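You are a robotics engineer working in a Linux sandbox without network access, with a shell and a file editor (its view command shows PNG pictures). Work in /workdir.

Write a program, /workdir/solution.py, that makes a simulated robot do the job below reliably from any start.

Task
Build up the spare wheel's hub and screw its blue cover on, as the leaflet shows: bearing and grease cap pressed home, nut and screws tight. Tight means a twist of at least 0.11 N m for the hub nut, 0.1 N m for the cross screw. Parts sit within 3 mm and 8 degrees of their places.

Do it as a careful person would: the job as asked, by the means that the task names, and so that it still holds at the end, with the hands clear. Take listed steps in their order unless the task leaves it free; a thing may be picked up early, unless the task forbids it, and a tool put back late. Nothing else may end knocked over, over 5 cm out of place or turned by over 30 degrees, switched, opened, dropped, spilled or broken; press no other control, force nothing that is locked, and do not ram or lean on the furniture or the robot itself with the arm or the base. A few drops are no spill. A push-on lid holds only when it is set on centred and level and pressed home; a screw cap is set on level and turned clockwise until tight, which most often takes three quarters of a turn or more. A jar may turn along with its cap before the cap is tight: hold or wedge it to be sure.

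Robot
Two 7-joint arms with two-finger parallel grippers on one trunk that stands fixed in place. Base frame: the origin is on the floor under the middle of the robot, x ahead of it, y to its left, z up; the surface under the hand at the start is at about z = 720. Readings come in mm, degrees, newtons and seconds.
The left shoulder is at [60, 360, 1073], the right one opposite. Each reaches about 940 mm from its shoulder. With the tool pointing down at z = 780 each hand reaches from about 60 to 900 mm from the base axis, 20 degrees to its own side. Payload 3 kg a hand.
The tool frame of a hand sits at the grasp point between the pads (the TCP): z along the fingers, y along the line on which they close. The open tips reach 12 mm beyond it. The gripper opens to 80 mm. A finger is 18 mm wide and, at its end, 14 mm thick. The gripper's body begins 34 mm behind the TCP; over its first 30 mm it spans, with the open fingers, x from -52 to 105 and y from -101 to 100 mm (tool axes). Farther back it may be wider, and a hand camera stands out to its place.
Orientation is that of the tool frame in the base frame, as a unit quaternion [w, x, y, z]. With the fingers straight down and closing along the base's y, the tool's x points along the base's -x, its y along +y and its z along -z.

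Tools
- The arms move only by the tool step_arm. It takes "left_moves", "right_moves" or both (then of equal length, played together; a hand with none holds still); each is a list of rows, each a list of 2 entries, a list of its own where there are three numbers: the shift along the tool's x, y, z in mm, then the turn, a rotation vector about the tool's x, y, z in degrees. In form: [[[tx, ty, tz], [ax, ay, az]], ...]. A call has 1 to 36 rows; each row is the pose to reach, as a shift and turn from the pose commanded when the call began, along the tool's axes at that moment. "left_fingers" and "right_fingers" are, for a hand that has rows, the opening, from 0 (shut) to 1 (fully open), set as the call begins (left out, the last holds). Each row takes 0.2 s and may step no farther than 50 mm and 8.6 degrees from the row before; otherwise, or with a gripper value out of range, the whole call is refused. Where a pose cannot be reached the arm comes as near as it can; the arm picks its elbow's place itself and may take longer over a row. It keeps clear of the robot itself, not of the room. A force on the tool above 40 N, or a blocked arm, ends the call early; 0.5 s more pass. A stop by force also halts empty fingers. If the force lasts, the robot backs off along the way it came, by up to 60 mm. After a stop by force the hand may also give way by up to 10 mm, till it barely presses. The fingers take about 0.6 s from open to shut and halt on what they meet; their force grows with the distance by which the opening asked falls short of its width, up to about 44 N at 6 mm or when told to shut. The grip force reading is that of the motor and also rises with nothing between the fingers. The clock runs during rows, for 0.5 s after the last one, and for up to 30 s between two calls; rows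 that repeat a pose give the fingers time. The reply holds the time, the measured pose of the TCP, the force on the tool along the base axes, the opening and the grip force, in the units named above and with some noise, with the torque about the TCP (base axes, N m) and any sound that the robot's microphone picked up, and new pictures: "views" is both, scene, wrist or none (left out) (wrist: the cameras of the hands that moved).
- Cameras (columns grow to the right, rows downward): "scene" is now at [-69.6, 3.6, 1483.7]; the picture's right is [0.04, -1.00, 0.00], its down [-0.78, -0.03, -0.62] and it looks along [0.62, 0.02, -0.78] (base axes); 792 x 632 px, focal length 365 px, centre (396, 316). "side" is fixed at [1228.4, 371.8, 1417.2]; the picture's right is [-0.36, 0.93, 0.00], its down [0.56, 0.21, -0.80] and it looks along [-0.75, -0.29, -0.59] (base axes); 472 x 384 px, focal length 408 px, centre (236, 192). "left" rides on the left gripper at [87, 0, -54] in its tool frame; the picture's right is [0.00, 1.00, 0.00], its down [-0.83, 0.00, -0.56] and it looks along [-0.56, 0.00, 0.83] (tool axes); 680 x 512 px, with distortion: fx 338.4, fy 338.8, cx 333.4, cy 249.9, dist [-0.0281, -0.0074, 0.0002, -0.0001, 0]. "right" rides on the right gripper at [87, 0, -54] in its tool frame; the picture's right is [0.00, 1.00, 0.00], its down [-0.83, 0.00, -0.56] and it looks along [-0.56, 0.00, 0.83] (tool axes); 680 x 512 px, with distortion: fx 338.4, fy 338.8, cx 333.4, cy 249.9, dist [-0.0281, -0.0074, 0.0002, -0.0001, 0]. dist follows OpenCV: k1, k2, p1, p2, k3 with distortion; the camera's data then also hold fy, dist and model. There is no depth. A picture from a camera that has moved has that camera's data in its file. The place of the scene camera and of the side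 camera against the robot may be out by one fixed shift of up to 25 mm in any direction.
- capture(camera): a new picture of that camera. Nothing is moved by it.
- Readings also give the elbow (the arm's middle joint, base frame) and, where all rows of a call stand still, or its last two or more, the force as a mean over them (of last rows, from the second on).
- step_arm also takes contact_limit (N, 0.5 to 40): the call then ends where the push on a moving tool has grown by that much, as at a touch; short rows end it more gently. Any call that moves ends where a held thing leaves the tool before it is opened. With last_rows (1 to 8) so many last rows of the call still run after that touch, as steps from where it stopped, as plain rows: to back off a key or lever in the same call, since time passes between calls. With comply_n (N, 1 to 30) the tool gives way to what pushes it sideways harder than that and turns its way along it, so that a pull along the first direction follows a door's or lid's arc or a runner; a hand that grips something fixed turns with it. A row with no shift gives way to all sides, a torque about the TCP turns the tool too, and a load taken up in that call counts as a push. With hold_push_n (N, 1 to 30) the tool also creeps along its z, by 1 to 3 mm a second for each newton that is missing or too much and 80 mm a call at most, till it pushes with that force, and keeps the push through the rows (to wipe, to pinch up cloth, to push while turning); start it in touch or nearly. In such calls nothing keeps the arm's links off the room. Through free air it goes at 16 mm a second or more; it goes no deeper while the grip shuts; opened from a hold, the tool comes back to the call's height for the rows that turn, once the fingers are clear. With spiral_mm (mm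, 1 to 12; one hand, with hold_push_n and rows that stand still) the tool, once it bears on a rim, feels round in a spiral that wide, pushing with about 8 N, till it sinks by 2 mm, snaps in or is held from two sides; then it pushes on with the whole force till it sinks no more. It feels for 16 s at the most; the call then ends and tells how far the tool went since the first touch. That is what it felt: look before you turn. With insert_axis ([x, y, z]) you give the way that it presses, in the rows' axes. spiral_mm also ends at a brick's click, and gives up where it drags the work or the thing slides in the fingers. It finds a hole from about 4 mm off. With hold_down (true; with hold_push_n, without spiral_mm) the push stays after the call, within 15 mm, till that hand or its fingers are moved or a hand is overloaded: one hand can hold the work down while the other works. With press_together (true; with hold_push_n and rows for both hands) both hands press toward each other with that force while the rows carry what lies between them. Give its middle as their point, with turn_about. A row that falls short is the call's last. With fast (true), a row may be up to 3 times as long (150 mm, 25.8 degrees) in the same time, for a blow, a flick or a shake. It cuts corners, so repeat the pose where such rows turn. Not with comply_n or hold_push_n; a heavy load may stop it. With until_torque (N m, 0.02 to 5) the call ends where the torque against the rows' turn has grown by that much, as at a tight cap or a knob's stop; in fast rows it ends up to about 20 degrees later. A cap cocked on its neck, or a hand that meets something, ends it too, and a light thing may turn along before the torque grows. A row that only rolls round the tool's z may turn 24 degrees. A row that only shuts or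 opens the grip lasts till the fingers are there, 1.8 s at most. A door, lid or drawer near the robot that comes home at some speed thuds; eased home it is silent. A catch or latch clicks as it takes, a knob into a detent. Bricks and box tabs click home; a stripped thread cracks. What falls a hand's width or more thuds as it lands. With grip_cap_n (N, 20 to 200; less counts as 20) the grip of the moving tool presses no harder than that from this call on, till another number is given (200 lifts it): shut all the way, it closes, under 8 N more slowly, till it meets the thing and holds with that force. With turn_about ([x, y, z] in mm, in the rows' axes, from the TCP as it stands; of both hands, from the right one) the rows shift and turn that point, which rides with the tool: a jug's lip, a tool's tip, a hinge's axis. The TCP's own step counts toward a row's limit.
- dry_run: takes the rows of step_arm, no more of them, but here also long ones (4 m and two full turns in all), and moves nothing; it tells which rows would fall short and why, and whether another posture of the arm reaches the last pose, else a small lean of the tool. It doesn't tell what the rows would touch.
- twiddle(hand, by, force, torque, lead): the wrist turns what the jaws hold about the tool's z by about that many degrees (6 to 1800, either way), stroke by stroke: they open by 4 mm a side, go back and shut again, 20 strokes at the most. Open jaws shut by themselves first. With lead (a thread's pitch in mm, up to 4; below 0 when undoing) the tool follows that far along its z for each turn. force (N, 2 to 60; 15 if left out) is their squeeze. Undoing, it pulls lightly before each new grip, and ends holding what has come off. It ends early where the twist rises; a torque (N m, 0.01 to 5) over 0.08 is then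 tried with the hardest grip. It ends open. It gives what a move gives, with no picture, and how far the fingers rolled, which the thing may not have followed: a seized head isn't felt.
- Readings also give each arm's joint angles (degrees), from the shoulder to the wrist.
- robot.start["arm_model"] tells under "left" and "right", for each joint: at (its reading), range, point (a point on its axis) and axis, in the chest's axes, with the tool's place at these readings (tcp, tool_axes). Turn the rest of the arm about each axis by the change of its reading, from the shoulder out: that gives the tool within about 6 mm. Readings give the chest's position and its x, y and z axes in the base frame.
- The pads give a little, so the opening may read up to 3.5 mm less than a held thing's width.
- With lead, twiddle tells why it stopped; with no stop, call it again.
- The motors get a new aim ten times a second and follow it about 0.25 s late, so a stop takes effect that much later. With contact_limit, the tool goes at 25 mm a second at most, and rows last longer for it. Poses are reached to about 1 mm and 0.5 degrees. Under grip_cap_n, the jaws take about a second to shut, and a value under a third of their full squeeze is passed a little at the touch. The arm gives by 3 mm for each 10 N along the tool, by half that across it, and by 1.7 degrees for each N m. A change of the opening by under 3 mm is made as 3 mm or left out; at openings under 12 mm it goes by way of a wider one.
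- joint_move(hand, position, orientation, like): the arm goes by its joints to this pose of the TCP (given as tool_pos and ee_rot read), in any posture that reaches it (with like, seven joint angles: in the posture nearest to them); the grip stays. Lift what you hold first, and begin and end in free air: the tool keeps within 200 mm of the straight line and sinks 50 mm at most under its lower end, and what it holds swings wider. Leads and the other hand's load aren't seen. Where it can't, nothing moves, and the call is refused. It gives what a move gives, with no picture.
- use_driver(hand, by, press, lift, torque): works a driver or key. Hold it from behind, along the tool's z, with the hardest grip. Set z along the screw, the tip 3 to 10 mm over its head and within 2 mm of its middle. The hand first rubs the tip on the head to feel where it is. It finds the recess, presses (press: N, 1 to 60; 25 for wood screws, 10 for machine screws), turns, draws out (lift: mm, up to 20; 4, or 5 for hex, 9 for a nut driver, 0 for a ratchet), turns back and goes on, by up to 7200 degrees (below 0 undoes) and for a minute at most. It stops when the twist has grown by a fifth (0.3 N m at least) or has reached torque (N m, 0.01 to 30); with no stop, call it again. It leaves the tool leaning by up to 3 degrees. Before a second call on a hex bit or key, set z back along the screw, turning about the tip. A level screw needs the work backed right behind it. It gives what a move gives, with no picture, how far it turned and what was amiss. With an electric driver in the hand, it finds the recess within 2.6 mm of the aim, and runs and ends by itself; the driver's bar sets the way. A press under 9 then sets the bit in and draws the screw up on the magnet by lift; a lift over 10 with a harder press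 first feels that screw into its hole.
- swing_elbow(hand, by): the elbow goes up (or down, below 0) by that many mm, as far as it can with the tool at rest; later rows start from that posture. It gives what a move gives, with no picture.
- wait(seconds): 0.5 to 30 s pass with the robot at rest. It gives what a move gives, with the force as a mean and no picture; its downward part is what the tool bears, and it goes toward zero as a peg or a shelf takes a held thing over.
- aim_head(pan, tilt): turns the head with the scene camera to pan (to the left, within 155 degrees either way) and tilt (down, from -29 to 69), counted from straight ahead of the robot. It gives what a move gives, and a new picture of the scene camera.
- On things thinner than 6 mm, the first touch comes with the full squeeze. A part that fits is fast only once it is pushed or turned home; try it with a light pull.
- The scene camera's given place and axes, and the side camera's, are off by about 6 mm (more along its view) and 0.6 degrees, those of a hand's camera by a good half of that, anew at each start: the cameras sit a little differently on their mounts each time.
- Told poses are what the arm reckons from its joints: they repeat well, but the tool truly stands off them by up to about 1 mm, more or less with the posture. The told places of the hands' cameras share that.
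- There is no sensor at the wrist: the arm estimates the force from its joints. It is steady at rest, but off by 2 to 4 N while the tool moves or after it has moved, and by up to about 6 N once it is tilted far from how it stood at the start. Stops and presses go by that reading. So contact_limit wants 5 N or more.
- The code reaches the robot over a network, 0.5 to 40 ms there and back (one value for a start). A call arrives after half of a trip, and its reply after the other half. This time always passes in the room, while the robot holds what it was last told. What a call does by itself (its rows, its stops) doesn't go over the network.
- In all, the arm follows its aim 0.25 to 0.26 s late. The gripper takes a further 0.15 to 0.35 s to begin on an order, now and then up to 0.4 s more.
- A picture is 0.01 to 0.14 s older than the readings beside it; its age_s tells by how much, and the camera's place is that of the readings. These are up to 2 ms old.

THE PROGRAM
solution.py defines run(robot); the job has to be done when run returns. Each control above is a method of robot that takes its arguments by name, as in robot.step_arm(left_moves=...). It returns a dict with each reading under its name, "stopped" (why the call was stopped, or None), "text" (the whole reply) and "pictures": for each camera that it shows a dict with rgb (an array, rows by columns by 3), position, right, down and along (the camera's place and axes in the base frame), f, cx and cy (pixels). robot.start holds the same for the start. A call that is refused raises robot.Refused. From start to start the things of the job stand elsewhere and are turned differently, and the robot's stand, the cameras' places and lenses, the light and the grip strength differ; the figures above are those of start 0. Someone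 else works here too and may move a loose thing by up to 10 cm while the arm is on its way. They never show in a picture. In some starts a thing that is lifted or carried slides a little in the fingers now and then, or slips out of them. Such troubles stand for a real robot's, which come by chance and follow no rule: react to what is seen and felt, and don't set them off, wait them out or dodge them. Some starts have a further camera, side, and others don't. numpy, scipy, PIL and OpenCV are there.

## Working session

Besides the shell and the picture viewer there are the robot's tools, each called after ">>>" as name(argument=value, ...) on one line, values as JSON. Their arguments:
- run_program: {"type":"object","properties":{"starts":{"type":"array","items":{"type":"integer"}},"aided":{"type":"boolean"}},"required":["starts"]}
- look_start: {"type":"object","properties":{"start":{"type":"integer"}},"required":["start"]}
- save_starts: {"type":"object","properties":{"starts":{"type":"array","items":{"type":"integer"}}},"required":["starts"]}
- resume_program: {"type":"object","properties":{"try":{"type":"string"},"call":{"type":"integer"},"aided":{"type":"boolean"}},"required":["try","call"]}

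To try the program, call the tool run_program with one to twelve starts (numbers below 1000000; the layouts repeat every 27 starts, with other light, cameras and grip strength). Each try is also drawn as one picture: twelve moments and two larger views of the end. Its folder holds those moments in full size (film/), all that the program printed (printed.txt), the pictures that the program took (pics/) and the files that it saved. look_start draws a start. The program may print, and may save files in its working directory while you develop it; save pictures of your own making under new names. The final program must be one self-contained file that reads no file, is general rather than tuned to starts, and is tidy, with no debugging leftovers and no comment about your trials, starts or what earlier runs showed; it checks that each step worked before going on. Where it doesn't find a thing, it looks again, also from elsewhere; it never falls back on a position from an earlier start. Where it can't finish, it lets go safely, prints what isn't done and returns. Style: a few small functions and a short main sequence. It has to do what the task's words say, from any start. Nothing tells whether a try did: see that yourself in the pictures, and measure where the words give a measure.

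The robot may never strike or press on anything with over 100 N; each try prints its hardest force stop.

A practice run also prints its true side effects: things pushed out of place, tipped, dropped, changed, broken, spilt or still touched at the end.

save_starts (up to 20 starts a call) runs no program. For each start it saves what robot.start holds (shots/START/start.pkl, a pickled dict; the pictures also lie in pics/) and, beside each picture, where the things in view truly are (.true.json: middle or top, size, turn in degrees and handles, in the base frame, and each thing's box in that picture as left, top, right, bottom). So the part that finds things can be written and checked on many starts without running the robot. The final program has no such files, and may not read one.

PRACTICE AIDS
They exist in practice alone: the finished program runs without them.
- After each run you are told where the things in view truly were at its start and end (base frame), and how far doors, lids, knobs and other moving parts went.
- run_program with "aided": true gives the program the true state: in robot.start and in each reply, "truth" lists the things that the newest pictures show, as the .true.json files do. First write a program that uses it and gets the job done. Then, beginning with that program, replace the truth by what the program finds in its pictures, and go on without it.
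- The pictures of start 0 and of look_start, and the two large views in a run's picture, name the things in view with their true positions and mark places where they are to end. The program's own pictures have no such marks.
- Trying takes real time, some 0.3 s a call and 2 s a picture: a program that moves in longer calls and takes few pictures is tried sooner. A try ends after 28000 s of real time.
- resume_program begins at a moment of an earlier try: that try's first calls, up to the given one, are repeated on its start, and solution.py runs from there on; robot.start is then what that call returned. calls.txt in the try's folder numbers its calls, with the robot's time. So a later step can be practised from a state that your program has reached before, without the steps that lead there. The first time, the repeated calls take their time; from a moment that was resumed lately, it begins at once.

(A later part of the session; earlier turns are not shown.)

```bash
cd /workdir; cat src/d_parts.py src/e_view.py src/f_wheel.py
```

```text
# ---------------------------------------------------------------- the parts

class Kind:
    """A part's shape, as cylinders (radius, from, to) along its axis with the one to hold first, and its colour."""

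    def __init__(self, name, colour, bodies, bore=0., bevel=.3, soft=False, count=1):
        self.name, self.colour, self.bodies, self.bore, self.count = name, colour, bodies, bore, count
        self.radius, self.half, self.bevel, self.two_sided = bodies[0][0], bodies[0][2], bevel, bore > 0
        self.soft, self.extent = soft, np.abs(bodies).max()


BEARING = Kind('bearing', 'red', [(16, -5, 5)], bore=6)
SPACER = Kind('spacer', 'grey', [(10, -5, 5)], bore=6.3)
SEAL = Kind('dust seal', 'orange', [(17, -3.5, 3.5)], bore=10.5, soft=True)
WASHER = Kind('washer', 'grey', [(12, -1, 1)], bore=6.3)
NUT = Kind('hub nut', 'gold', [(10.3, -5, 5)], bore=6)
CAP = Kind('grease cap', 'grey', [(25.3, -19.5, 19.2)], bevel=1.3)
BUSH = Kind('rubber bush', 'black', [(8, -5, 5)], bore=3.6, bevel=.6, soft=True, count=4)
SCREW = Kind('screw', 'steel', [(5.3, 7, 11), (2.7, -11, 7)], count=4)
DRIVER = Kind('screwdriver', 'gold', [(13.5, -11.5, 11.5), (16.8, 30, 85), (2.5, -112, -11.5)])
COVER = Kind('cover', 'blue', [(23, 0, 30), (62, 0, 14)])
BLADE_TIP, HANDLE_END = -114.5, 89.5         # along the screwdriver, from the middle of its yellow collar


class Part:
    """A part where it was seen. axis points to its top; level is its height if it sits on a peg, stand or seat."""

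    def __init__(self, kind, centre, axis=Z, score=1., level=None, views=()):
        self.kind, self.centre, self.axis, self.score, self.level = kind, centre, axis, score, level
        self.views = list(views)
        if kind.two_sided and self.axis[2] < 0:
            self.axis = -self.axis

    @property
    def tilt(self):
        return angle(self.axis, Z)

    def distance(self, points):
        return np.min([cylinder_distance(points, self.centre + self.axis * (a + b) / 2, self.axis, r, (b - a) / 2)
                       for r, a, b in self.kind.bodies], axis=0)

    def skin(self):
        return self.centre + skin(self.kind, self.axis[None])[0]

    def depth(self, way=Z):
        """How far the part reaches from its centre against a direction."""
        c = self.axis @ way
        return max(r * np.sqrt(max(1 - c * c, 0)) - min(a * c, b * c) for r, a, b in self.kind.bodies)


def spokes(axes, toward, count):
    """For rows of axes: count radial directions round each, the first as near to toward as can be."""
    u = unit(toward + [1e-4, 2e-4, 0] - axes * dot(toward, axes)[:, None])
    a = np.arange(count)[:, None] * 2 * np.pi / count
    return u[:, None] * np.cos(a) + np.cross(axes, u)[:, None] * np.sin(a)


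def skin(kind, axes):
    """For rows of axes: points all over a part, from its centre."""
    rays, rings = spokes(axes, -Z, 12), []
    for r, a, b in kind.bodies:
        rings += [(r, h) for h in np.linspace(a, b, 2 + int((b - a) / 5))] + [(.55 * r, a), (.55 * r, b)]
    return np.concatenate([rays * r + axes[:, None] * h for r, h in rings], 1)


def outline(kind, centres, axes, eye):
    """For rows of poses: points on the edges that an eye sees of a part, and the pieces of edge they stand for."""
    rays, up = spokes(axes, eye - centres, 16), axes[:, None]
    near, along = (dot(eye - centres, axes) > 0)[:, None, None], np.roll(rays, -4, 1) * np.pi / 8
    front = [13, 14, 15, 0, 1, 2, 3]
    r, a, b = kind.bodies[0]
    curves = [(rays * (r - kind.bevel) + up * np.where(near, b, a), along * r),
              (rays[:, front] * r + up * np.where(near, a, b), along[:, front] * r)]
    if kind.bore:
        curves.append((rays * kind.bore + up * np.where(near, b, a), along * kind.bore))
    for r, a, b in kind.bodies:
        count = max(3, int((b - a) / 9))
        heights = np.linspace(a, b, 2 * count + 1)[1::2].repeat(2)[:, None]
        curves.append((rays[:, [4, 12] * count] * r + up * heights, up.repeat(2 * count, 1) * (b - a) / count))
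    if kind is SCREW:
        curves.append((rays[:, ::4] * r + up * a, along[:, ::4] * r * 2))
    points, pieces = (np.concatenate(column, 1) for column in zip(*curves))
    return points + centres[:, None], pieces


def surface(kind, centres, axes, eye):
    """For rows of poses: points that an eye sees inside a part, and points that it sees just beside it."""
    rays, up = spokes(axes, eye - centres, 16), axes[:, None]
    near = np.sign(dot(eye - centres, axes))[:, None, None]
    r, a, b = kind.bodies[0]
    ends = near * np.array([-1] * 4 + [0] + [1] * 7 + [0] + [-1] * 3)[:, None]
    inside, beside = ([rays * (r + grow) + up * ((a + b) / 2 + ends * ((b - a) / 2 + grow))] for grow in (-1.4, 1.4))
    if kind is BEARING:
        inside = [rays * (r + kind.bore) / 2 + up * near * b]
    if kind is SCREW:
        r, a, b = kind.bodies[1]
        heights = np.linspace(a + 1, b - 1, 8)[:, None]
        inside = [inside[0][:, ::2]] + [rays[:, [4, 12] * 4] * r * share + up * heights for share in (0, .5)]
        beside = [rays[:, [4, 12] * 4] * (r + 2.2) + up * (heights - 1.5), up * (a - 2.5), up * (kind.half + 2.5),
                  rays[:, [4, 12]] * (kind.radius + 2) + up * (kind.half - 2)]
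    return (np.concatenate(points, 1) + centres[:, None] for points in (inside, beside))


# ---------------------------------------------------------------- pictures

def sample(image, px):
    """Values of an image at pixels, which are complex numbers: column + i row."""
    flat = np.ascontiguousarray(px, np.complex64).reshape(-1)
    padded = np.resize(flat, (len(flat) // 1024 + 1, 1024))
    values = cv2.remap(image, padded.view(np.float32).reshape(-1, 1024, 2), None, cv2.INTER_LINEAR)
    return values.reshape(-1, *image.shape[2:])[:len(flat)].reshape(px.shape + image.shape[2:])


def blurred(image, sigma):
    return cv2.GaussianBlur(image, (0, 0), sigma)


class View:
    """A picture and the camera that took it. mount is the camera's error: a shift and a turn in its own axes."""

    def __init__(self, picture, mount=np.zeros(6), opening=None):
        self.picture, self.maps, self.muted = picture, {}, 0
        self.log = blurred(np.log(picture['rgb'].astype(np.float32) + 12), .7)
        self.told = Rot.from_matrix(np.array([picture['right'], picture['down'], picture['along']])).as_matrix()
        self.free = np.ones(self.log.shape[:2], np.float32)
        self.remount(mount)
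        for gap in (opening / 2 + .01, -opening / 2 - .01) if opening is not None else ():
            finger = np.r_[finger_points(gap), finger_points(gap)[-12:] - 18 * Z]
            self.hide(picture['position'] + (finger - CAMERA) @ np.c_[Y, np.cross(SIGHT, Y), SIGHT] @ self.told)

    def remount(self, mount):
        self.eye = self.picture['position'] + mount[:3] @ self.told
        self.axes = Rot.from_rotvec(mount[3:], degrees=True).as_matrix() @ self.told

    def project(self, points):
        q, camera = (points - self.eye) @ self.axes.T, self.picture
        u = (q[..., 0] + 1j * q[..., 1]) / np.maximum(q[..., 2], 1)
        r2, k = np.minimum(u.real ** 2 + u.imag ** 2, 3), camera.get('dist', (0, 0))
        u = u * (1 + r2 * (k[0] + r2 * k[1]))
        return u.real * camera['f'] + camera['cx'] + 1j * (u.imag * camera.get('fy', camera['f']) + camera['cy'])

    def hide(self, points, margin=7):
        px = self.project(points)
        hull = cv2.convexHull(np.c_[px.real, px.imag].clip(-3000, 3000).astype(np.int32))
        cv2.fillConvexPoly(self.free, hull, 0)
        cv2.polylines(self.free, [hull], True, 0, 2 * margin)

    def without(self, parts):
        view = copy.copy(self)
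        view.free = self.free.copy()
        for part in parts:
            view.hide(part.skin(), 2)
        return view

    def blueness(self):
        """The same view, with edges only where blue ends."""
        view = copy.copy(self)
        view.maps, view.log = {}, .6 * (self.log[..., 2:] - self.log[..., :1]).repeat(3, 2)
        return view

    def shows(self, points):
        return sample(self.free, self.project(points))

    def cached(self, key, make):
        if key not in self.maps:
            self.maps[key] = make()
        return self.maps[key]

    def edge_field(self, blur):
        """At each pixel, the doubled direction across the edge there, of length 1 for a clear edge."""
        def sharp():
            g = cv2.Sobel(self.log, -1, 1, 0, scale=1 / 8) + 1j * cv2.Sobel(self.log, -1, 0, 1, scale=1 / 8)
            field = (g * g).sum(2) / ((np.abs(g) ** 2).sum(2) + .07 ** 2) * (1 - self.muted)
            return np.dstack([field.real, field.imag]).astype(np.float32)
        return self.cached(('edges', blur), (lambda: blurred(self.edge_field(0), blur)) if blur else sharp)

    def agreement(self, px, tangents, blur):
        """From -1 to 1: how well the picture's edges run along these tangents."""
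        field, double = sample(self.edge_field(blur), px), tangents * tangents
        return -(field[..., 0] * double.real + field[..., 1] * double.imag) / (np.abs(double) + 1e-9) * sample(self.free, px)

    def nearest_edges(self, points, tangents, reach):
        """For points on a curve: the nearest edge across it, the normal there, and a weight."""
        px = self.project(points)
        along = self.project(points + .1 * tangents) - px
        along /= np.abs(along) + 1e-12
        steps = np.arange(-reach - 1, reach + 1.01, .5)
        line = px[:, None] + 1j * along[:, None] * steps
        profile = sum(sample(self.log, line + along[:, None] * shift) for shift in (-1.2, 0, 1.2)) / 3
        slope, steps = norm(profile[:, 2:] - profile[:, :-2]), steps[2:-2]
        before, here, after = slope[:, :-2], slope[:, 1:-1], slope[:, 2:]
        peak = (here >= before) & (here >= after)
        best = np.arange(len(px)), (np.sqrt(here) * peak * np.exp(-.5 * (steps / reach) ** 2)).argmax(1)
        a, b, c = before[best], here[best], after[best]
        shift = steps[best[1]] + .25 * np.clip((a - c) / (a - 2 * b + c - 1e-9), -2, 2)
        inside = sample(self.free, line).min(1) > .99
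        return px + 1j * along * shift, 1j * along, np.clip(b / .15, 0, 1) * peak[best] * inside


def circle(centre, radius, count, axis=Z):
    """Points on a circle and its tangents there."""
    u, v = across(axis)
    a = np.arange(count)[:, None] * 2 * np.pi / count
    return centre + radius * (u * np.cos(a) + v * np.sin(a)), v * np.cos(a) - u * np.sin(a)


def segment(first, last, count):
    return np.linspace(first, last, count), np.tile(unit(last - first), (count, 1))


def joined(curves):
    return tuple(np.concatenate(column) for column in zip(*curves))


def fit(views, model, start, spread, reaches):
    """Lays the curves model(x, view) on the pictures' edges. Returns x and the share of them that found one."""
    x, spread = np.array(start, float), np.array(spread, float)
    for reach in reaches:
        edges, normals, weights = joined([view.nearest_edges(*model(x, view), reach) for view in views])

        def misses(y):
            px = np.concatenate([view.project(model(y, view)[0]) for view in views])
            return ((px - edges) * normals.conj()).real
        miss = misses(x)
        slopes = np.stack([(misses(x + d) - miss) / 1e-3 for d in np.eye(len(x)) * 1e-3], 1)
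        change = np.zeros(len(x))
        for _ in range(6):
            w = weights / (1 + ((miss + slopes @ change) / (.2 * reach)) ** 2)
            change = np.linalg.solve(slopes.T @ (slopes * w[:, None]) + np.diag(spread ** -2),
                                     -slopes.T @ (w * miss) - (x - start) / spread ** 2)
        x = x + change
    shown = sum(view.shows(model(x, view)[0]).sum() for view in views)
    return x, ((np.abs(misses(x)) < .8) & (weights > .3)).sum() / (shown + 10)


def best_shift(view, curves, shifts, blur):
    """The shift that lays the curves best on the picture's edges, and how well."""
    points, tangents = curves
    px = view.project(points + shifts[:, None])
    scores = view.agreement(px, view.project(points + tangents + shifts[:, None]) - px, blur).mean(1)
    return shifts[scores.argmax()], scores.max()


# ---------------------------------------------------------------- finding the wheel

RINGS = ((75.8, 0.), (123.8, 31.), (138.9, 44.7))     # radius and height of the wheel's sharp circles


def wheel_rings(centre, count=90):
    return joined([circle(centre + height * Z, radius, count) for radius, height in RINGS])


def find_wheel(view):
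    """The middle of the wheel's floor in one picture, and how well it matches."""
    rings = wheel_rings(np.zeros(3), 24)
    centre, _ = best_shift(view, rings, grid(np.arange(300, 760, 4), np.arange(-120, 360, 4), (DISC,)), 1.5)
    return best_shift(view, wheel_rings(np.zeros(3)), centre + grid(*[np.arange(-6, 7)] * 2, (-4, 0, 4)), 1)


def wheel_model(x, view):
    """x: the camera's mount, the middle of the wheel's floor and its turn."""
    view.remount(x[:6])
    holes = [circle(x[6:9] + turn(Z, x[9]) @ [*post, 31.3], 2.9, 12) for post in POSTS]
    return joined([wheel_rings(x[6:9])] + holes)


def calibrate(views, centre):
    """The camera's mount, the wheel's middle and turn from pictures of the bare wheel, and how well they fit."""
    x = np.r_[np.zeros(6), centre, 0]
    spread = np.array([3, 3, 4, .4, .4, .4, 5, 5, .1, .05])
    x, _ = fit(views, lambda y, view: tuple(part[:90] for part in wheel_model(y, view)), x, spread, (12, 12, 8))
    return fit(views, wheel_model, x, spread, (5, 4, 3, 2, 2))


def learn_site(arm, centre):
    """Looks at the bare wheel from four sides, to learn where it stands and how the hand's camera sits."""
    side = 1 if arm.side == 'left' else -1
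    for attempt in range(3):
        arm.site, views = Site(centre), []
        for distance, yaw, pitch in ((270, 0, -25), (200, 30, -10), (200, -70, -15), (200, -140, 0)):
            choices = [facing(side * (yaw + 12 * attempt + change), pitch) for change in (0, 25, -25)]
            view = arm.look_at(centre + 12 * Z, distance, choices)
            if view and not views:
                centre[:2] = find_wheel(view)[0][:2]
            views += [view] if view else []
        if len(views) > 2:
            x, share = calibrate(views, centre)
            if share > .6:
                arm.mount, arm.site = x[:6], Site(x[6:9], x[9])
                return
    raise GiveUp('the wheel could not be measured')


def find_leaflet(view):
    """The y and the yaw of the leaflet, seen from the wheel: it is lighter than what lies round it."""
    behind, y, yaw = grid((0, 15, 30), np.arange(-170., 120, 4), np.arange(-14., 15, 2)).T
    feet = find_wheel(view)[0] - DISC * Z + leaflet_foot(y, yaw) + behind[:, None] * X
    axes = turn(Z, yaw) @ turn(Y, LEAFLET_LEAN)

    def light(grow):
        corners = np.array([(0, -215 - grow, 60), (0, -215 - grow, 309 + grow)])
        corners = np.r_[corners, corners[::-1] * [1, -1, 1]]
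        rim = np.concatenate([np.linspace(a, b, 16) for a, b in zip(corners, corners[1:])])
        return sample(view.log.mean(2), view.project(feet[:, None] + rim @ axes.swapaxes(1, 2)))
    contrast = np.clip(light(-6) - light(6), -.2, .6).mean(1)
    best = contrast.argmax()
    return y[best], yaw[best], 225. if contrast[best] > .2 else 330.
```

```bash
cd /workdir; cat src/g_find.py src/h_grasp.py src/i_stock.py
```

```text
# ---------------------------------------------------------------- finding the parts

def ramp(value, low, high):
    return np.clip((value - low) / (high - low), 0, 1)


def tints(rgb):
    """How red and how yellow a colour is."""
    r, g, b = np.moveaxis(rgb, -1, 0)
    return np.stack([(r - g) / (r + g + 3), (g - b) / (g + b + 3)], -1)


def wood_tint(site, views):
    board = site.at(0, 0, 0) + grid(np.arange(-70, 225, 6), np.arange(235, 455, 6), (BOARD,)) @ site.axes.T
    seen = [sample(view.picture['rgb'], view.project(board[view.shows(board) > .99])) for view in views]
    return np.median(tints(np.concatenate(seen).astype(float)), 0)


def backdrop(image, masks, size):
    """The mean of an image round each pixel, taken within the mask that the pixel belongs to."""
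    return sum(mask * blurred(image * mask, size) / (blurred(mask, size) + 1e-4) for mask in masks)


def colour_map(rgb, colour, wood, masks, size):
    """From 0 to 1: how well each pixel matches a part's colour. masks: the board, and what is beside it."""
    red, yellow = np.moveaxis(tints(rgb) - wood, -1, 0).astype(np.float32)
    if colour == 'red':
        return ramp(red, .06, .2) * ramp(yellow, .08, 0)
    if colour == 'orange':
        return ramp(red, .1, .2) * ramp(yellow, .05, .15)
    if colour == 'gold':
        return ramp(red, .17, .1) * ramp(yellow, .08, .22)
    warmth, light = np.clip(red + yellow, -.3, .03), np.log(rgb[..., 2] + 3)
    usual = backdrop(warmth, masks, size)
    grey = np.clip((usual - warmth) / np.maximum(usual + .24, .1), -.3, 1)
    light = light - backdrop(light, masks, size)
    if colour == 'black':
        return grey * (.6 + .4 * ramp(light, .1, -.4)) * ramp(light, .8, .4) + .2 * ramp(light, -.1, -.6)
    if colour == 'steel':
        return np.maximum(grey * ramp(light, -.5, 0), ramp(warmth, -.04, -.12) * ramp(light, .1, .6))
    return grey


def prepare(site, view):
    """Splits a picture into the board and the rest, and keeps the board's edge from passing for a part's."""
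    rim = [(-300, 100), (-300, BOARD_SIDE - .8), (BOARD_END - .4, BOARD_SIDE - .8), (BOARD_END - .4, 100)]
    px = view.project(np.concatenate([np.linspace(site.at(*rim[i - 1], BOARD), site.at(*rim[i], BOARD), 40)
                                      for i in range(4)]))
    polygon, board = np.c_[px.real, px.imag].clip(-3000, 3000).round().astype(np.int32), np.zeros_like(view.free)
    cv2.fillPoly(board, [polygon], 1)
    view.muted = np.minimum(blurred(np.abs(cv2.Laplacian(board, -1)), 2) * 3, 1)
    return blurred(view.picture['rgb'].astype(np.float32), 1), (board * view.free, (1 - board) * view.free)


def colour_of(site, view, colour):
    rgb, masks = view.cached('prepared', lambda: prepare(site, view))
    return view.cached(colour, lambda: colour_map(rgb, colour, site.wood, masks, 25))


def worth(view, points):
    """How much a picture tells about points: it should be near, steep and out of the shade."""
    sight, px = view.eye - points, view.project(points)
    light = view.cached('light', lambda: ramp(blurred(view.log[..., 1], 5), 2.4, 4.1) ** 2)
    return sample(view.free, px) * sample(light, px) * (200 / norm(sight)) ** 2 * (sight[..., 2] / norm(sight)) ** 3


def worth_near(view, place):
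    return worth(view, place + grid((-7, 7), (-7, 7), (0,))).mean()


def match(site, views, kind, centres, axes, blur):
    """For rows of poses: how well the pictures show such a part there, by its edges and its colour."""
    total = weight = 0
    weights = np.array([worth_near(view, centres.mean(0)) for view in views]) + 1e-4
    for view, w in zip(views, weights / weights.max()):
        colour = colour_of(site, view, kind.colour)
        points, pieces = outline(kind, centres, axes, view.eye)
        px = view.project(points)
        pieces = view.project(points + pieces) - px
        lengths = np.abs(pieces)
        shown = (sample(view.free, px) * lengths).sum(1) / lengths.sum(1)
        edges = (view.agreement(px, pieces, blur) * lengths).sum(1) / lengths.sum(1)
        inside, beside = (sample(colour, view.project(p)).mean(1) for p in surface(kind, centres, axes, view.eye))
        total += w * (2 * edges if kind is CAP else edges + (inside - beside) * shown ** 2)
        weight += w * shown
    return total / (weight + .1)


def resting(site, kind, places, axes):
    """Centres of parts that stand over these places on the board or the table."""
    points = skin(kind, axes)
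    return np.c_[places[:, :2], (site.ground(places[:, None] + points) - points[..., 2]).max(1)]


def tilted(tilt, heading):
    t, h = np.radians(tilt), np.radians(heading)
    return np.stack([np.sin(t) * np.cos(h), np.sin(t) * np.sin(h), np.cos(t)], -1)


def search_pose(site, views, kind, place, tilts, rounds=5, level=None, headings=(0, 360)):
    """The best pose near a place with a tilt in this range, by a random search that narrows in."""
    random, count = np.random.default_rng(0), (120 if tilts[1] > tilts[0] else 50) * rounds
    first = count * (6 if kind is DRIVER else 1)
    places = place + random.uniform(-1, 1, (first, 3)) * (.3 * kind.radius + 2 + .2 * rounds)
    axes = tilted(random.uniform(*tilts, first), random.uniform(*headings, first))
    for spread, blur in ((2, 2.5), (1.2, 1.5), (.7, 1), (.4, 1), (0, 1))[:rounds]:
        centres = resting(site, kind, places, axes) if level is None else places * [1, 1, 0] + level * Z
        scores = match(site, views, kind, centres, axes, blur)
        best = np.argsort(-scores)[:10].repeat(count // 25)
        part = Part(kind, centres[best[0]], axes[best[0]], scores[best[0]], level, views)
        places = centres[best] + random.normal(0, spread * .7, (len(best), 3))
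        axes = unit(axes[best] + random.normal(0, spread / kind.extent, (len(best), 3)))
        axes = tilted(np.clip(angle(axes, Z), *tilts), angle_about(Z, X, axes))
    return part


def locate(site, views, kind, place, rounds=5):
    """The pose that best explains a part near a place. It may stand, lie or lean, which is less likely."""
    views = sorted(views, key=lambda view: -worth_near(view, place))[:3 if rounds > 2 else 2]
    ways = [((0, 0), 0), ((8, 20 if kind is CAP else 60), .08)]
    if kind is SCREW:
        ways = [((80, 80), 0), ((180, 180), .03), ((25, 135), .08)]
    elif kind in (BUSH, SPACER, NUT):
        ways.insert(1, ((90, 90), .05))
    found = [(search_pose(site, views, kind, place, tilts, rounds), doubt) for tilts, doubt in ways[:rounds]]
    return max(found, key=lambda pair: pair[0].score - pair[1])[0]


def seated(site, views, kind, place):
    """The best match for a part that stands upright on a seat near this place."""
    views = sorted(views, key=lambda view: -worth_near(view, place))[:3]
    return search_pose(site, views, kind, place, (0, 0), level=place[2])


def refine(views, part, spread, reaches=(3, 2, 2)):
    """Fits a part's outline to the pictures' edges. spread: how far it may shift (x, y, z) and lean."""
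    def posed(x):
        return part.centre + x[:3], unit(part.axis + np.radians(x[3:]) @ across(part.axis))

    def model(x, view):
        points, pieces = outline(part.kind, *(value[None] for value in posed(x)), view.eye)
        return points[0], unit(pieces[0])
    x, share = fit(views, model, np.zeros(5), [*spread, spread[3]], reaches)
    return Part(part.kind, *posed(x), part.score, part.level), share


def top_view(site, views, height):
    """Places on a grid of 1 mm over the board and the table, and their colours as all pictures show them."""
    xs, ys = np.arange(-190, 400), np.arange(150, WALL - 2)
    places = site.at(0, 0, 0) + grid(xs, ys, (0,)).reshape(len(xs), len(ys), 3) @ site.axes.T
    places[..., 2] = site.ground(places) + height
    weights = [worth(view, places)[..., None] ** 2 for view in views]
    rgb = sum(sample(view.picture['rgb'], view.project(places)) * w for view, w in zip(views, weights))
    return places, (rgb / (sum(weights) + 1e-9)).astype(np.float32), sum(weights)[..., 0] > 1e-3


def spots(places, image, usable, size, count):
    """The middles of the clearest blobs of about this radius."""
    blobs = blurred(image * usable, size * .6)
    peaks = np.argwhere((blobs == cv2.dilate(blobs, np.ones((9, 9)))) & (blobs > .05) & usable)
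    return [places[i, j] for i, j in sorted(peaks, key=lambda ij: -blobs[tuple(ij)])[:count]]


def candidates(site, views, kind, count, known):
    """Poses that parts of a kind may have, beside those that are known."""
    places, rgb, seen = top_view(site, views, 39 if kind is CAP else 5)
    usable = seen & (site.distance(places * [1, 1, 0] + Z * (BOARD + 8)) > 1.5)
    for part in known:
        usable &= part.distance(places) > 2
    size = max(.9 * kind.radius, 5)
    masks = [(usable & (site.ground(places) == level)).astype(np.float32) for level in (BOARD, TABLE)]
    image = colour_map(blurred(rgb, .7), kind.colour, site.wood, masks, 2.5 * size)
    found = spots(places, image, usable, size, 2 if kind in (BEARING, SEAL, NUT) else 20)
    rough = sorted((locate(site, views, kind, place, 2) for place in found), key=lambda part: -part.score)
    return [locate(site, views, kind, part.centre) for part in rough[:count + 3] if part.score > .25]


def lying_driver(site, views, place):
    return search_pose(site, views, DRIVER, place, (86.5, 87), level=BOARD + 12.3)


def find_driver(site, views):
    """The screwdriver as it lies, found by its yellow collar, in a list that is empty if it is not seen."""
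    places, rgb, seen = top_view(site, views, 15)
    found = []
    for place in spots(places, colour_map(rgb, 'gold', site.wood, (), 0), seen, 12, 3):
        near = sorted(views, key=lambda view: -worth_near(view, place))[:3]
        found.append(lying_driver(site, near, place))
    return [driver for driver in sorted(found, key=lambda part: -part.score)[:1] if driver.score > .7]


def find_parts(site, views, wanted, known=()):
    """The loose parts that these pictures show beside the known ones; wanted says how many of each kind."""
    parts = list(known)
    for group in ([CAP], [BEARING], [SEAL], [NUT], [WASHER], [SPACER, BUSH, SCREW]):
        views = [view.without(parts) for view in views]
        left = {kind: wanted[kind] for kind in group if wanted.get(kind)}
        found = [part for kind in left for part in candidates(site, views, kind, left[kind], parts)]
        for part in sorted(found, key=lambda part: -part.score):
            apart = all(other.distance(part.skin()).min() > -2.5 and other.distance(part.centre) > 1 for other in parts)
            if part.score > .55 and apart and left[part.kind]:
                parts.append(part)
                left[part.kind] -= 1
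    return parts[len(known):]


# ---------------------------------------------------------------- planning a grasp

class Grasp:
    """A tool pose on a part that is this wide between the pads. offset and axis are the part's in the tool's axes."""

    def __init__(self, part, p, R, width):
        self.part, self.p, self.R, self.width = part, p, R, width
        self.opening, self.least = width + 10, .3 * width
        self.offset, self.axis = (part.centre - p) @ R, part.axis @ R

    def before(self, distance):
        return self.p - unit(self.R[:, 2] - Z) * distance

    def load(self):
        return (self.part.skin() - self.p) @ self.R


def room(site, p, R, opening, parts):
    """For rows of tool poses: the hand's clearance from what is fixed, and from the loose parts."""
    hand = hand_points(p, R, opening)
    fixed = np.minimum(site.distance(hand), site.floor_distance(hand) + 2.2).min(-1)
    near = [part for part in parts if norm(part.centre - p).min() < 160]
    return fixed, np.min([part.distance(hand).min(-1) for part in near] + [fixed + 50], axis=0)


def grasp_poses(site, part, leans, lowest):
    """Tool poses that have the part's widest side between the pads, and the length of that side which they hold."""
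    kind, (u, v) = part.kind, across(part.axis)
    level = unit(np.cross(part.axis, Z)) if part.tilt > 5 else site.axes[:, 0]
    level = unit(level - part.axis * (level @ part.axis))
    around, lean, sideways = grid(np.arange(0, 360, 10), leans, (-5, -2.5, 0, 2.5, 5)).T
    y = turn(part.axis, around) @ level
    z = -part.axis * np.cos(np.radians(lean))[:, None] - np.cross(y, part.axis) * np.sin(np.radians(lean))[:, None]
    R = np.stack([np.cross(y, z), y, z], -1)
    keep = (z[:, 2] < -.6) & (np.abs(y[:, 2]) < .3)
    R, sideways, lean = R[keep], sideways[keep], lean[keep]
    _, a, b = kind.bodies[0]
    a = max(a, b - 22)
    line = part.centre + np.linspace(a, b, 21)[:, None] * part.axis
    p = line[10] - R[:, :, 0] * sideways[:, None] - R[:, :, 2] * (TIP - max((b - a) / 2, 4.5))
    half = kind.radius + 5
    corners = p[:, None] + grid((-9, 9), (-half - 14, -half, half, half + 14), (TIP,)) @ R.swapaxes(1, 2)
    short = 1.2 - site.floor_distance(corners).min(1)
    if part.tilt < 30:
        short = np.maximum(short, lowest - ((corners - part.centre) @ part.axis).min(1) - kind.half)
    p = p - R[:, :, 2] * (np.maximum(short, 0) / -R[:, 2, 2])[:, None]
    on_pad = (line - p[:, None]) @ R
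    held = ((np.abs(on_pad[..., 0]) < 7.5) & (on_pad[..., 2] < TIP - 1) & (on_pad[..., 2] > -7)).mean(1)
    return p, R, lean, sideways, held * (b - a) / min(b - a, 8)


def grasps(arm, part, leans, lowest=-9.):
    """Grasps that are free and in reach, the best first. leans: the allowed angles between tool and part."""
    site = arm.site
    others = [other for other in site.parts if other is not part]
    p, R, lean, sideways, hold = grasp_poses(site, part, leans, lowest)
    cost = (angle(R[:, :, 2], -Z) / 30) ** 2 + (R[:, 2, 1] / .12) ** 2 + (sideways / 5) ** 2
    cost += 6 * (1 - np.minimum(hold, 1)) ** 2 + np.where(hold < .4, np.inf, 0)
    body = p[:, None] + BODY @ R.swapaxes(1, 2)
    cost[(site.local(body)[..., 1].max(1) > WALL - 2.5) | (site.floor_distance(body).min(1) < 2)] = np.inf
    order = np.argsort(cost)[:min(np.isfinite(cost).sum(), 700)]
    if not len(order):
        return
    p, R, cost, opening = p[order], R[order], cost[order], 2 * part.kind.radius + 10
    for back in (0, 12, 35):
        fixed, loose = room(site, p - unit(R[:, :, 2] - Z) * back, R, opening, others)
        cost += (np.maximum(7 - fixed, 0) / 3) ** 2 + (np.maximum(6 - loose, 0) / 3) ** 2
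        cost[(fixed < 2.4) | (loose < .5)] = np.inf
    order = np.argsort(cost)[:np.isfinite(cost).sum()]
    for batch in range(0, min(len(order), 240), 40):
        rated = sorted((cost[i] + .6 * arm.effort(p[i], R[i]), i) for i in order[batch:batch + 40])
        for total, i in rated:
            grasp = Grasp(part, p[i], R[i], opening - 10)
            if np.isfinite(total) and np.isfinite(arm.effort(grasp.before(50), R[i])):
                yield grasp


# ---------------------------------------------------------------- keeping track of the parts

STATIONS = ((-50, 310, 0), (70, 310, 0), (170, 290, -60), (275, 285, -150), (270, 415, -110), (160, 425, -90),
            (50, 425, -90), (-60, 425, -70))          # where to look on the board, and the hand's yaw for it


def survey(arm, attempt=0):
    """Looks over the board and the table beside it and lists the parts that are still to be fitted."""
    site, views = arm.site, []
    arm.release(80)
    for x, y, yaw in STATIONS:
        target = site.at(x + (0, 35, -35)[attempt % 3], y, BOARD)
        yaws = yaw + (0, -35, 35)[attempt % 3] + np.array([0, -25, 25, -50, 50])
        view = arm.look_at(target, 175 + 40 * (attempt // 3), [facing(a, b) for b in (-28, -15, 0) for a in yaws])
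        views += [view] if view else []
    site.wood = wood_tint(site, views)
    seats = [(SCREW, site.at(x, y, BOARD + 11)) for x, y in STANDS] + [(WASHER, site.at(*PEG, BOARD + 11))]
    parts = [seated(site, views, kind, place) for kind, place in seats if site.unfitted[kind]]
    parts = [part for part in parts if part.score > .75] + find_driver(site, views)
    wanted = {kind: max(count - sum(part.kind is kind for part in parts), 0) for kind, count in site.unfitted.items()}
    site.parts = parts + find_parts(site, views, wanted, parts)


def next_part(arm, kind):
    """The part of this kind that is easiest to take."""
    site = arm.site
    for attempt in range(7):
        parts = [part for part in site.parts if part.kind is kind]
        if parts:
            return min(parts, key=lambda part: part.tilt / 50 - min(part.score, 1) - min(site.distance(part.centre), 40) / 40)
        if attempt < 6:
            survey(arm, site.surveys % 6)
            site.surveys += 1
    raise GiveUp(f'no {kind.name} was found')


def pose_in(site, view, part):
    """The pose that a picture shows for a part at its known place; in doubt, one like the known pose."""
    heading = angle_about(Z, X, part.axis)
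    like = search_pose(site, [view], part.kind, part.centre, (part.tilt,) * 2, level=part.level,
                       headings=(heading - 8, heading + 8))
    other = like if part.level else locate(site, [view], part.kind, part.centre)
    return other if other.score > like.score + .12 else like


def same_pose(part, other, shift):
    lean = angle(part.axis, other.axis)
    return norm(part.centre - other.centre) < shift and min(lean, 180 - lean if part.kind.two_sided else 180) < 20


def look_again(arm, part):
    """Checks a part from where the hand is. Returns it as it lies now, or None if it is no longer there."""
    site = arm.site
    site.parts.remove(part)
    view = arm.look().without(site.parts)
    found = pose_in(site, view, part)
    if found.score < .6 * min(part.score, 1.2):
        found = next(iter(find_parts(site, [view], {part.kind: 1}, site.parts)), None)
    elif same_pose(found, part, 4):
        found = Part(part.kind, .7 * part.centre + .3 * found.centre, part.axis, part.score, part.level, part.views)
    if found:
        site.parts.append(found)
    return found
```

```bash
cd /workdir; cat src/j_fetch.py src/k_hub.py src/l_cover.py src/m_screws.py
```

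```text
# ---------------------------------------------------------------- picking parts up

def take(arm, grasp):
    """Picks a part up, after a last look at it."""
    planned, kind = grasp.part, grasp.part.kind
    arm.go(grasp.before(50), grasp.R)
    part = look_again(arm, planned)
    if not part or not same_pose(part, planned, 2):
        raise Retry(f'the {kind.name} lies elsewhere')
    grasp = Grasp(part, grasp.p + (part.centre - planned.centre) * [1, 1, 0], grasp.R, grasp.width)
    near = grasp.before(min(part.centre[2] + part.depth(-Z) + TIP + 5 - grasp.p[2], 40))
    arm.move(near, grasp.R, opening=grasp.opening)
    arm.settle(near, grasp.R)
    arm.site.parts.remove(part)
    if arm.feel(grasp.p, step=4, force=8) and norm(arm.p - grasp.p) > 2:
        raise Retry(f'a finger met something beside the {kind.name}')
    arm.settle(grasp.p, grasp.R)
    arm.grip(20 if kind.soft else 200)
    if not (.3 if kind.soft else .7) * grasp.width < arm.opening < grasp.width + 2:
        raise Retry(f'the fingers missed the {kind.name}')
    arm.held = Grasp(part, arm.p, arm.R, grasp.width)
    arm.held.offset[1] = 0
    arm.move(grasp.before(45), grasp.R, step=15)


def holds(arm, grasp, centre, tilt=0., yaws=np.arange(-180, 180, 15)):
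    """Tool poses that bring a grasped part to a place with its axis at this tilt, the best first."""
    site = arm.site
    lean = angle_about(Y, -Z, grasp.axis)
    R = np.array([facing(yaw, np.sign(lean) * (abs(lean) - tilt)) for yaw in yaws])
    p = centre - R @ grasp.offset
    others = [part for part in site.parts if part is not grasp.part]
    fixed, loose = np.min([room(site, p + up * Z, R, grasp.opening, others) for up in (0, 30)], axis=0)
    free = np.flatnonzero((fixed > 2.4) & (loose > 3))
    costs = [arm.effort(p[i], R[i]) + arm.effort(p[i] + 30 * Z, R[i]) + (angle(R[i, :, 0], arm.R[:, 0]) / 90) ** 2
             + (max(10 - fixed[i], 0) / 5) ** 2 for i in free]
    return [(p[i], R[i]) for cost, i in sorted(zip(costs, free)) if np.isfinite(cost)]


def lower(arm, pose, rise, slack, step=2.):
    """Lowers the held part till it bears, feeling round for the opening if it lands more than slack too high."""
    p, R = pose
    arm.go(p + (rise + 20) * Z, R)
    arm.move(p + rise * Z, R)
    arm.settle(p + rise * Z, R, .3)
    for _ in range(2):
        arm.feel(arm.p * [1, 1, 0] + (p[2] - 3) * Z, step)
        if arm.p[2] < p[2] + slack:
            return
        arm.hold(3, hold_push_n=6, spiral_mm=4, insert_axis=(-Z @ arm.R).tolist())
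    if arm.p[2] > p[2] + slack:
        raise Retry(f'the {arm.held.part.kind.name} did not go in')


def let_go(arm, rise=40.):
    arm.release(arm.held.opening)
    arm.move(arm.p + rise * Z, step=15)


def free_places(site):
    """Places on the board with room all round, the roomiest first."""
    places = site.at(0, 0, 0) + grid(np.arange(30, 200, 10), np.arange(270, 380, 10), (BOARD + 5,)) @ site.axes.T
    near = np.min([site.distance(places)] + [part.distance(places) for part in site.parts], axis=0)
    return places[np.argsort(-np.minimum(near, 55) + .05 * norm(places - site.at(90, 330, BOARD)))[:12:3]]


def set_down(arm):
    """Puts the held part on the board, as upright as the hand can turn it; a screw goes into a stand."""
    site, kind = arm.site, arm.held.part.kind
    stands = [site.at(x, y, BOARD + 11) for x, y in STANDS] if kind is SCREW else []
    for place in stands:
        for pose in holds(arm, arm.held, place + 2 * Z)[:1] if all(part.distance(place) > 12 for part in site.parts) else ():
            lower(arm, pose, 12, 4, step=1)
            let_go(arm)
            site.parts.append(Part(kind, place, level=place[2]))
            return
    for tilt in range(80 if kind is SCREW else 0, 130, 10):
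        for place in free_places(site):
            centre = np.r_[place[:2], BOARD + Part(kind, place, tilted(tilt, 0)).depth() + 1.5]
            for pose in holds(arm, arm.held, centre, tilt)[:1]:
                lower(arm, pose, 8, 20)
                let_go(arm)
                view = arm.look_at(centre, 150, [facing(yaw, -25) for yaw in (0, -45, -90)])
                site.parts += find_parts(site, [view], {kind: 1}, site.parts) if view else []
                return
    raise GiveUp(f'there is no room to put the {kind.name} down')


def fetch(arm, kind, goal, leans=(0,), **options):
    """Takes a part, in several goes if it lies badly. Returns the tool pose that has it upright at the goal."""
    for _ in range(6):
        part = next_part(arm, kind)
        direct = islice(grasps(arm, part, leans), 10 if part.tilt < 5 else 0)
        grasp = next((g for g in direct if holds(arm, g, goal, **options)), None)
        if grasp:
            take(arm, grasp)
            for pose in holds(arm, arm.held, goal, **options):
                return pose
            raise Retry(f'the {kind.name} is not held well')
        grasp = next((g for most in (20, 50, 70, 150) for g in grasps(arm, part, np.arange(-most, most + 1, 10))), None)
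        if grasp:
            take(arm, grasp)
            set_down(arm)
        else:
            push_clear(arm, part)
    raise Retry(f'the {kind.name} could not be brought upright')


def push_clear(arm, part):
    raise GiveUp(f'the {part.kind.name} is out of reach')


# ---------------------------------------------------------------- building up the hub

AXLE_TOP = DISC + 41
NUT_PITCH, NUT_FLATS = 1.5, 18.5
SEATS = {BEARING: DISC + 13, SPACER: DISC + 20, SEAL: DISC + 19, WASHER: DISC + 26.5, NUT: DISC + 42, CAP: DISC + 26}


def onto_axle(arm, kind, **options):
    pose = fetch(arm, kind, arm.site.at(0, 0, SEATS[kind]), **options)
    lower(arm, pose, AXLE_TOP + kind.half + 3 - SEATS[kind], 6)


def slide_on(arm, kind):
    onto_axle(arm, kind)
    let_go(arm)
    arm.site.unfitted[kind] -= 1


def press_on(arm, kind, opening):
    """Puts a part on the axle and presses it with both fingertips, harder and harder, till it snaps home."""
    if arm.site.unfitted[kind]:
        arm.snapped = False
        slide_on(arm, kind)
    top = arm.site.at(0, 0, SEATS[kind] + kind.half + TIP)
    arm.move(top + 6 * Z, opening=opening)
    arm.feel(top - 6 * Z, step=1)
    st(arm, 'touch')
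    for force in (20, 30):
        if not arm.snapped:
            arm.hold(12, hold_push_n=force)
            st(arm, 'press %d' % force)
    if not arm.snapped:
        arm.move(arm.p - 18 * Z, step=2.5)
        st(arm, 'press hard')
    arm.move(top + 40 * Z, step=15)
    if not arm.snapped:
        raise Retry(f'the {kind.name} did not snap home')


def wound_back(arm, p):
    """Hand yaws at a place that leave the wrist room for a long clockwise stroke."""
    yaws = np.arange(-180, 180, 15)
    wrists = [arm.postures(p, facing(yaw))[0][:1, 6] for yaw in yaws]
    return [yaw for yaw, wrist in zip(yaws, wrists) if len(wrist) and 65 < wrist[0] < 100]


def take_anew(arm, place, opening, squeeze):
    """Lets go, winds the wrist back by whole sides of a hexagon and grips again at a place."""
    arm.release(opening)
    arm.spin(-60 * max((108 - arm.q[6]) // 60, 0))
    arm.move(place, facing(angle_about(Z, Y, arm.R[:, 1])))
    arm.grip(squeeze)


def screw_nut(arm):
    """Runs the nut down. It is tight when it stands still and its corners force the jaws apart."""
    onto_axle(arm, NUT, yaws=wound_back(arm, arm.site.at(0, 0, AXLE_TOP + 10)))
    st(arm, 'nut touch')
    start, turned = arm.p.copy(), arm.spin(240, hold_push_n=3)
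    while turned < 3300:
        take_anew(arm, start - min(turned, 1900) / 360 * NUT_PITCH * Z, 32, 20)
        op = arm.opening
        turned += arm.spin(240 if turned < 1850 else 85)
        st(arm, 'stroke %d op %.1f q7 %d' % (turned, op, arm.q[6]))
        if turned > 1900 and arm.opening > NUT_FLATS + 1:
            arm.release(32)
            arm.move(start + 40 * Z)
            arm.site.unfitted[NUT] -= 1
            return
    raise GiveUp('the hub nut does not get tight')


def seat_bush(arm, post):
    lower(arm, fetch(arm, BUSH, arm.site.at(*post, DISC + 38), leans=(-20, -10, 0, 10, 20)), 8, 6, step=1)
    st(arm, 'bush')
    let_go(arm)
    arm.site.unfitted[BUSH] -= 1


# ---------------------------------------------------------------- the cover

COVER_REST, FLANGE = BOARD + 25.3, DISC + 45     # the top of the cover's flange as it lies, and on the wheel
KNOB = 29.7                                      # the top of its knob above that
SLOT_EDGES = ((35.5, 16.1), (44.3, 15.5), (55.6, 14.3), (64.3, 13.1))


def cover_rim(centre, view=None):
    return circle(centre - 1.65 * Z, 131.9, 90)


def cover_marks(x, view=None):
    """The holes, slots and knob. x: the middle of the flange's top, and the way that the slots point."""
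    centre, R = x[:3], turn(Z, x[3])
    holes = [circle(centre + R @ [*post, -1.2], 3.4, 12) for post in POSTS]
    slots = [segment(centre + R @ [far, -15, z], centre + R @ [far, 15, z], 8) for far, z in SLOT_EDGES]
    return joined(holes + slots + [circle(centre + (KNOB - 1.2) * Z, 21.2, 24)])


def find_cover(arm, centre, yaws):
    """Looks at the cover from three sides. Returns the middle of its flange and its yaw."""
    for attempt in range(3):
        views = []
        for distance, yaw, pitch in zip((290, 200, 200), yaws, (-30, -15, -10)):
            choices = [facing(yaw + 20 * attempt + change, tip) for tip in (pitch, 0) for change in (0, 25, -25)]
            view = arm.look_at(centre, distance + 30 * attempt, choices)
            if view and not views:
                shifts = grid(*[np.arange(-130, 131, 2)] * 2, (0,))
                centre = centre + best_shift(view.blueness(), cover_rim(centre), shifts, 1.5)[0]
            views += [view] if view else []
        if len(views) > 1:
            centre = fit([view.blueness() for view in views], cover_rim, centre, (3, 3, .5), (8, 5, 3))[0]
            yaw = max(np.arange(-180, 180.), key=lambda a: sum(
                best_shift(view, cover_marks(np.r_[centre, a]), np.zeros((1, 3)), 1.5)[1] for view in views))
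            x, share = fit(views, cover_marks, np.r_[centre, yaw], (2, 2, 2, 2), (4, 3, 2, 2))
            print('  cover', x, share)
            if share > .42:
                return x[:3], x[3]
    raise GiveUp('the cover was not found')


def carry_cover(arm, centre, yaw):
    """Takes the cover by its knob and lowers it onto the bushes."""
    start, end = centre + (KNOB + 2) * Z, arm.site.at(0, 0, FLANGE + KNOB + 2)
    change = (arm.site.yaw - yaw + 180) % 360 - 180
    hand = min(np.arange(-60, 121, 15), key=lambda a: arm.effort(start, facing(a)) + arm.effort(end, facing(a + change)))
    arm.go(start + 35 * Z, facing(hand))
    arm.move(start + 16 * Z, opening=70)
    arm.settle(start + 16 * Z, facing(hand))
    if arm.feel(start, step=4, force=8) and arm.p[2] > start[2] + 2:
        raise Retry('a finger met the cover')
    arm.settle(start, facing(hand), .3)
    arm.grip()
    if not 40 < arm.opening < 49:
        raise Retry('the fingers missed the knob')
    offset = (arm.p - start) * [1, 1, 0] - arm.R[:, 1] * ((arm.p - start) @ arm.R[:, 1])
    end, R = end + turn(Z, change) @ offset, turn(Z, change) @ arm.R
    arm.held = Grasp(Part(COVER, centre), arm.p, arm.R, 50)
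    rise = 5 if norm(end - start) < 10 else 35
    arm.move(np.r_[start[:2], end[2] + rise], step=15)
    arm.move(end + rise * Z, R, step=25)
    arm.move(end + 3 * Z, R, step=10)
    arm.settle(end + 3 * Z, R, .5, lever=100)
    print('  cover over', arm.p - end, Rot.from_matrix(arm.R @ R.T).as_rotvec(degrees=True))
    arm.feel(arm.p - 10 * Z, step=1.5, force=8)
    print('  cover down', arm.p - end, Rot.from_matrix(arm.R @ R.T).as_rotvec(degrees=True))
    let_go(arm)


def fit_cover(arm, other):
    site = arm.site
    park(other)
    centre, yaw = find_cover(arm, site.at(15, -365, COVER_REST), (0, 60, -30))
    for allowed in (.7, .8, 1., 1.2, 1.5):
        carry_cover(arm, centre, yaw)
        centre, yaw = find_cover(arm, site.at(0, 0, FLANGE), (0, 70, 140))
        holes = [centre + turn(Z, yaw) @ [*post, 0] - site.at(*post, FLANGE) for post in POSTS]
        if norm(np.array(holes)[:, :2]).max() < allowed:
            for hand in (arm, other):
                hand.site.fitted = [Part(COVER, hand.site.at(0, 0, FLANGE))]
            return park(arm)
    raise GiveUp('the cover does not line up with the posts')


def park(arm):
    arm.go(arm.site.at(-40, 345 if arm.side == 'left' else -480, 1080), facing())


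# ---------------------------------------------------------------- the screws

def start_screw(arm, post):
    """Puts a screw through the cover and runs it down with the fingers till its head bears."""
    hole = arm.site.at(*post, FLANGE)
    lower(arm, fetch(arm, SCREW, hole - 1.5 * Z), 16, 4, step=1.5)
    st(arm, 'screw in')
    start, turned = arm.p.copy(), arm.spin(270)
    while turned < 2000:
        take_anew(arm, np.r_[start[:2], max(start[2] - turned / 360, hole[2] + TIP + 1.5)], 14, 200)
        turned += arm.spin(300)
        st(arm, 'stroke %d' % turned); print(seen(arm, SCREW))
    arm.release(14)
    arm.move(start + 40 * Z)
    arm.site.unfitted[SCREW] -= 1
```

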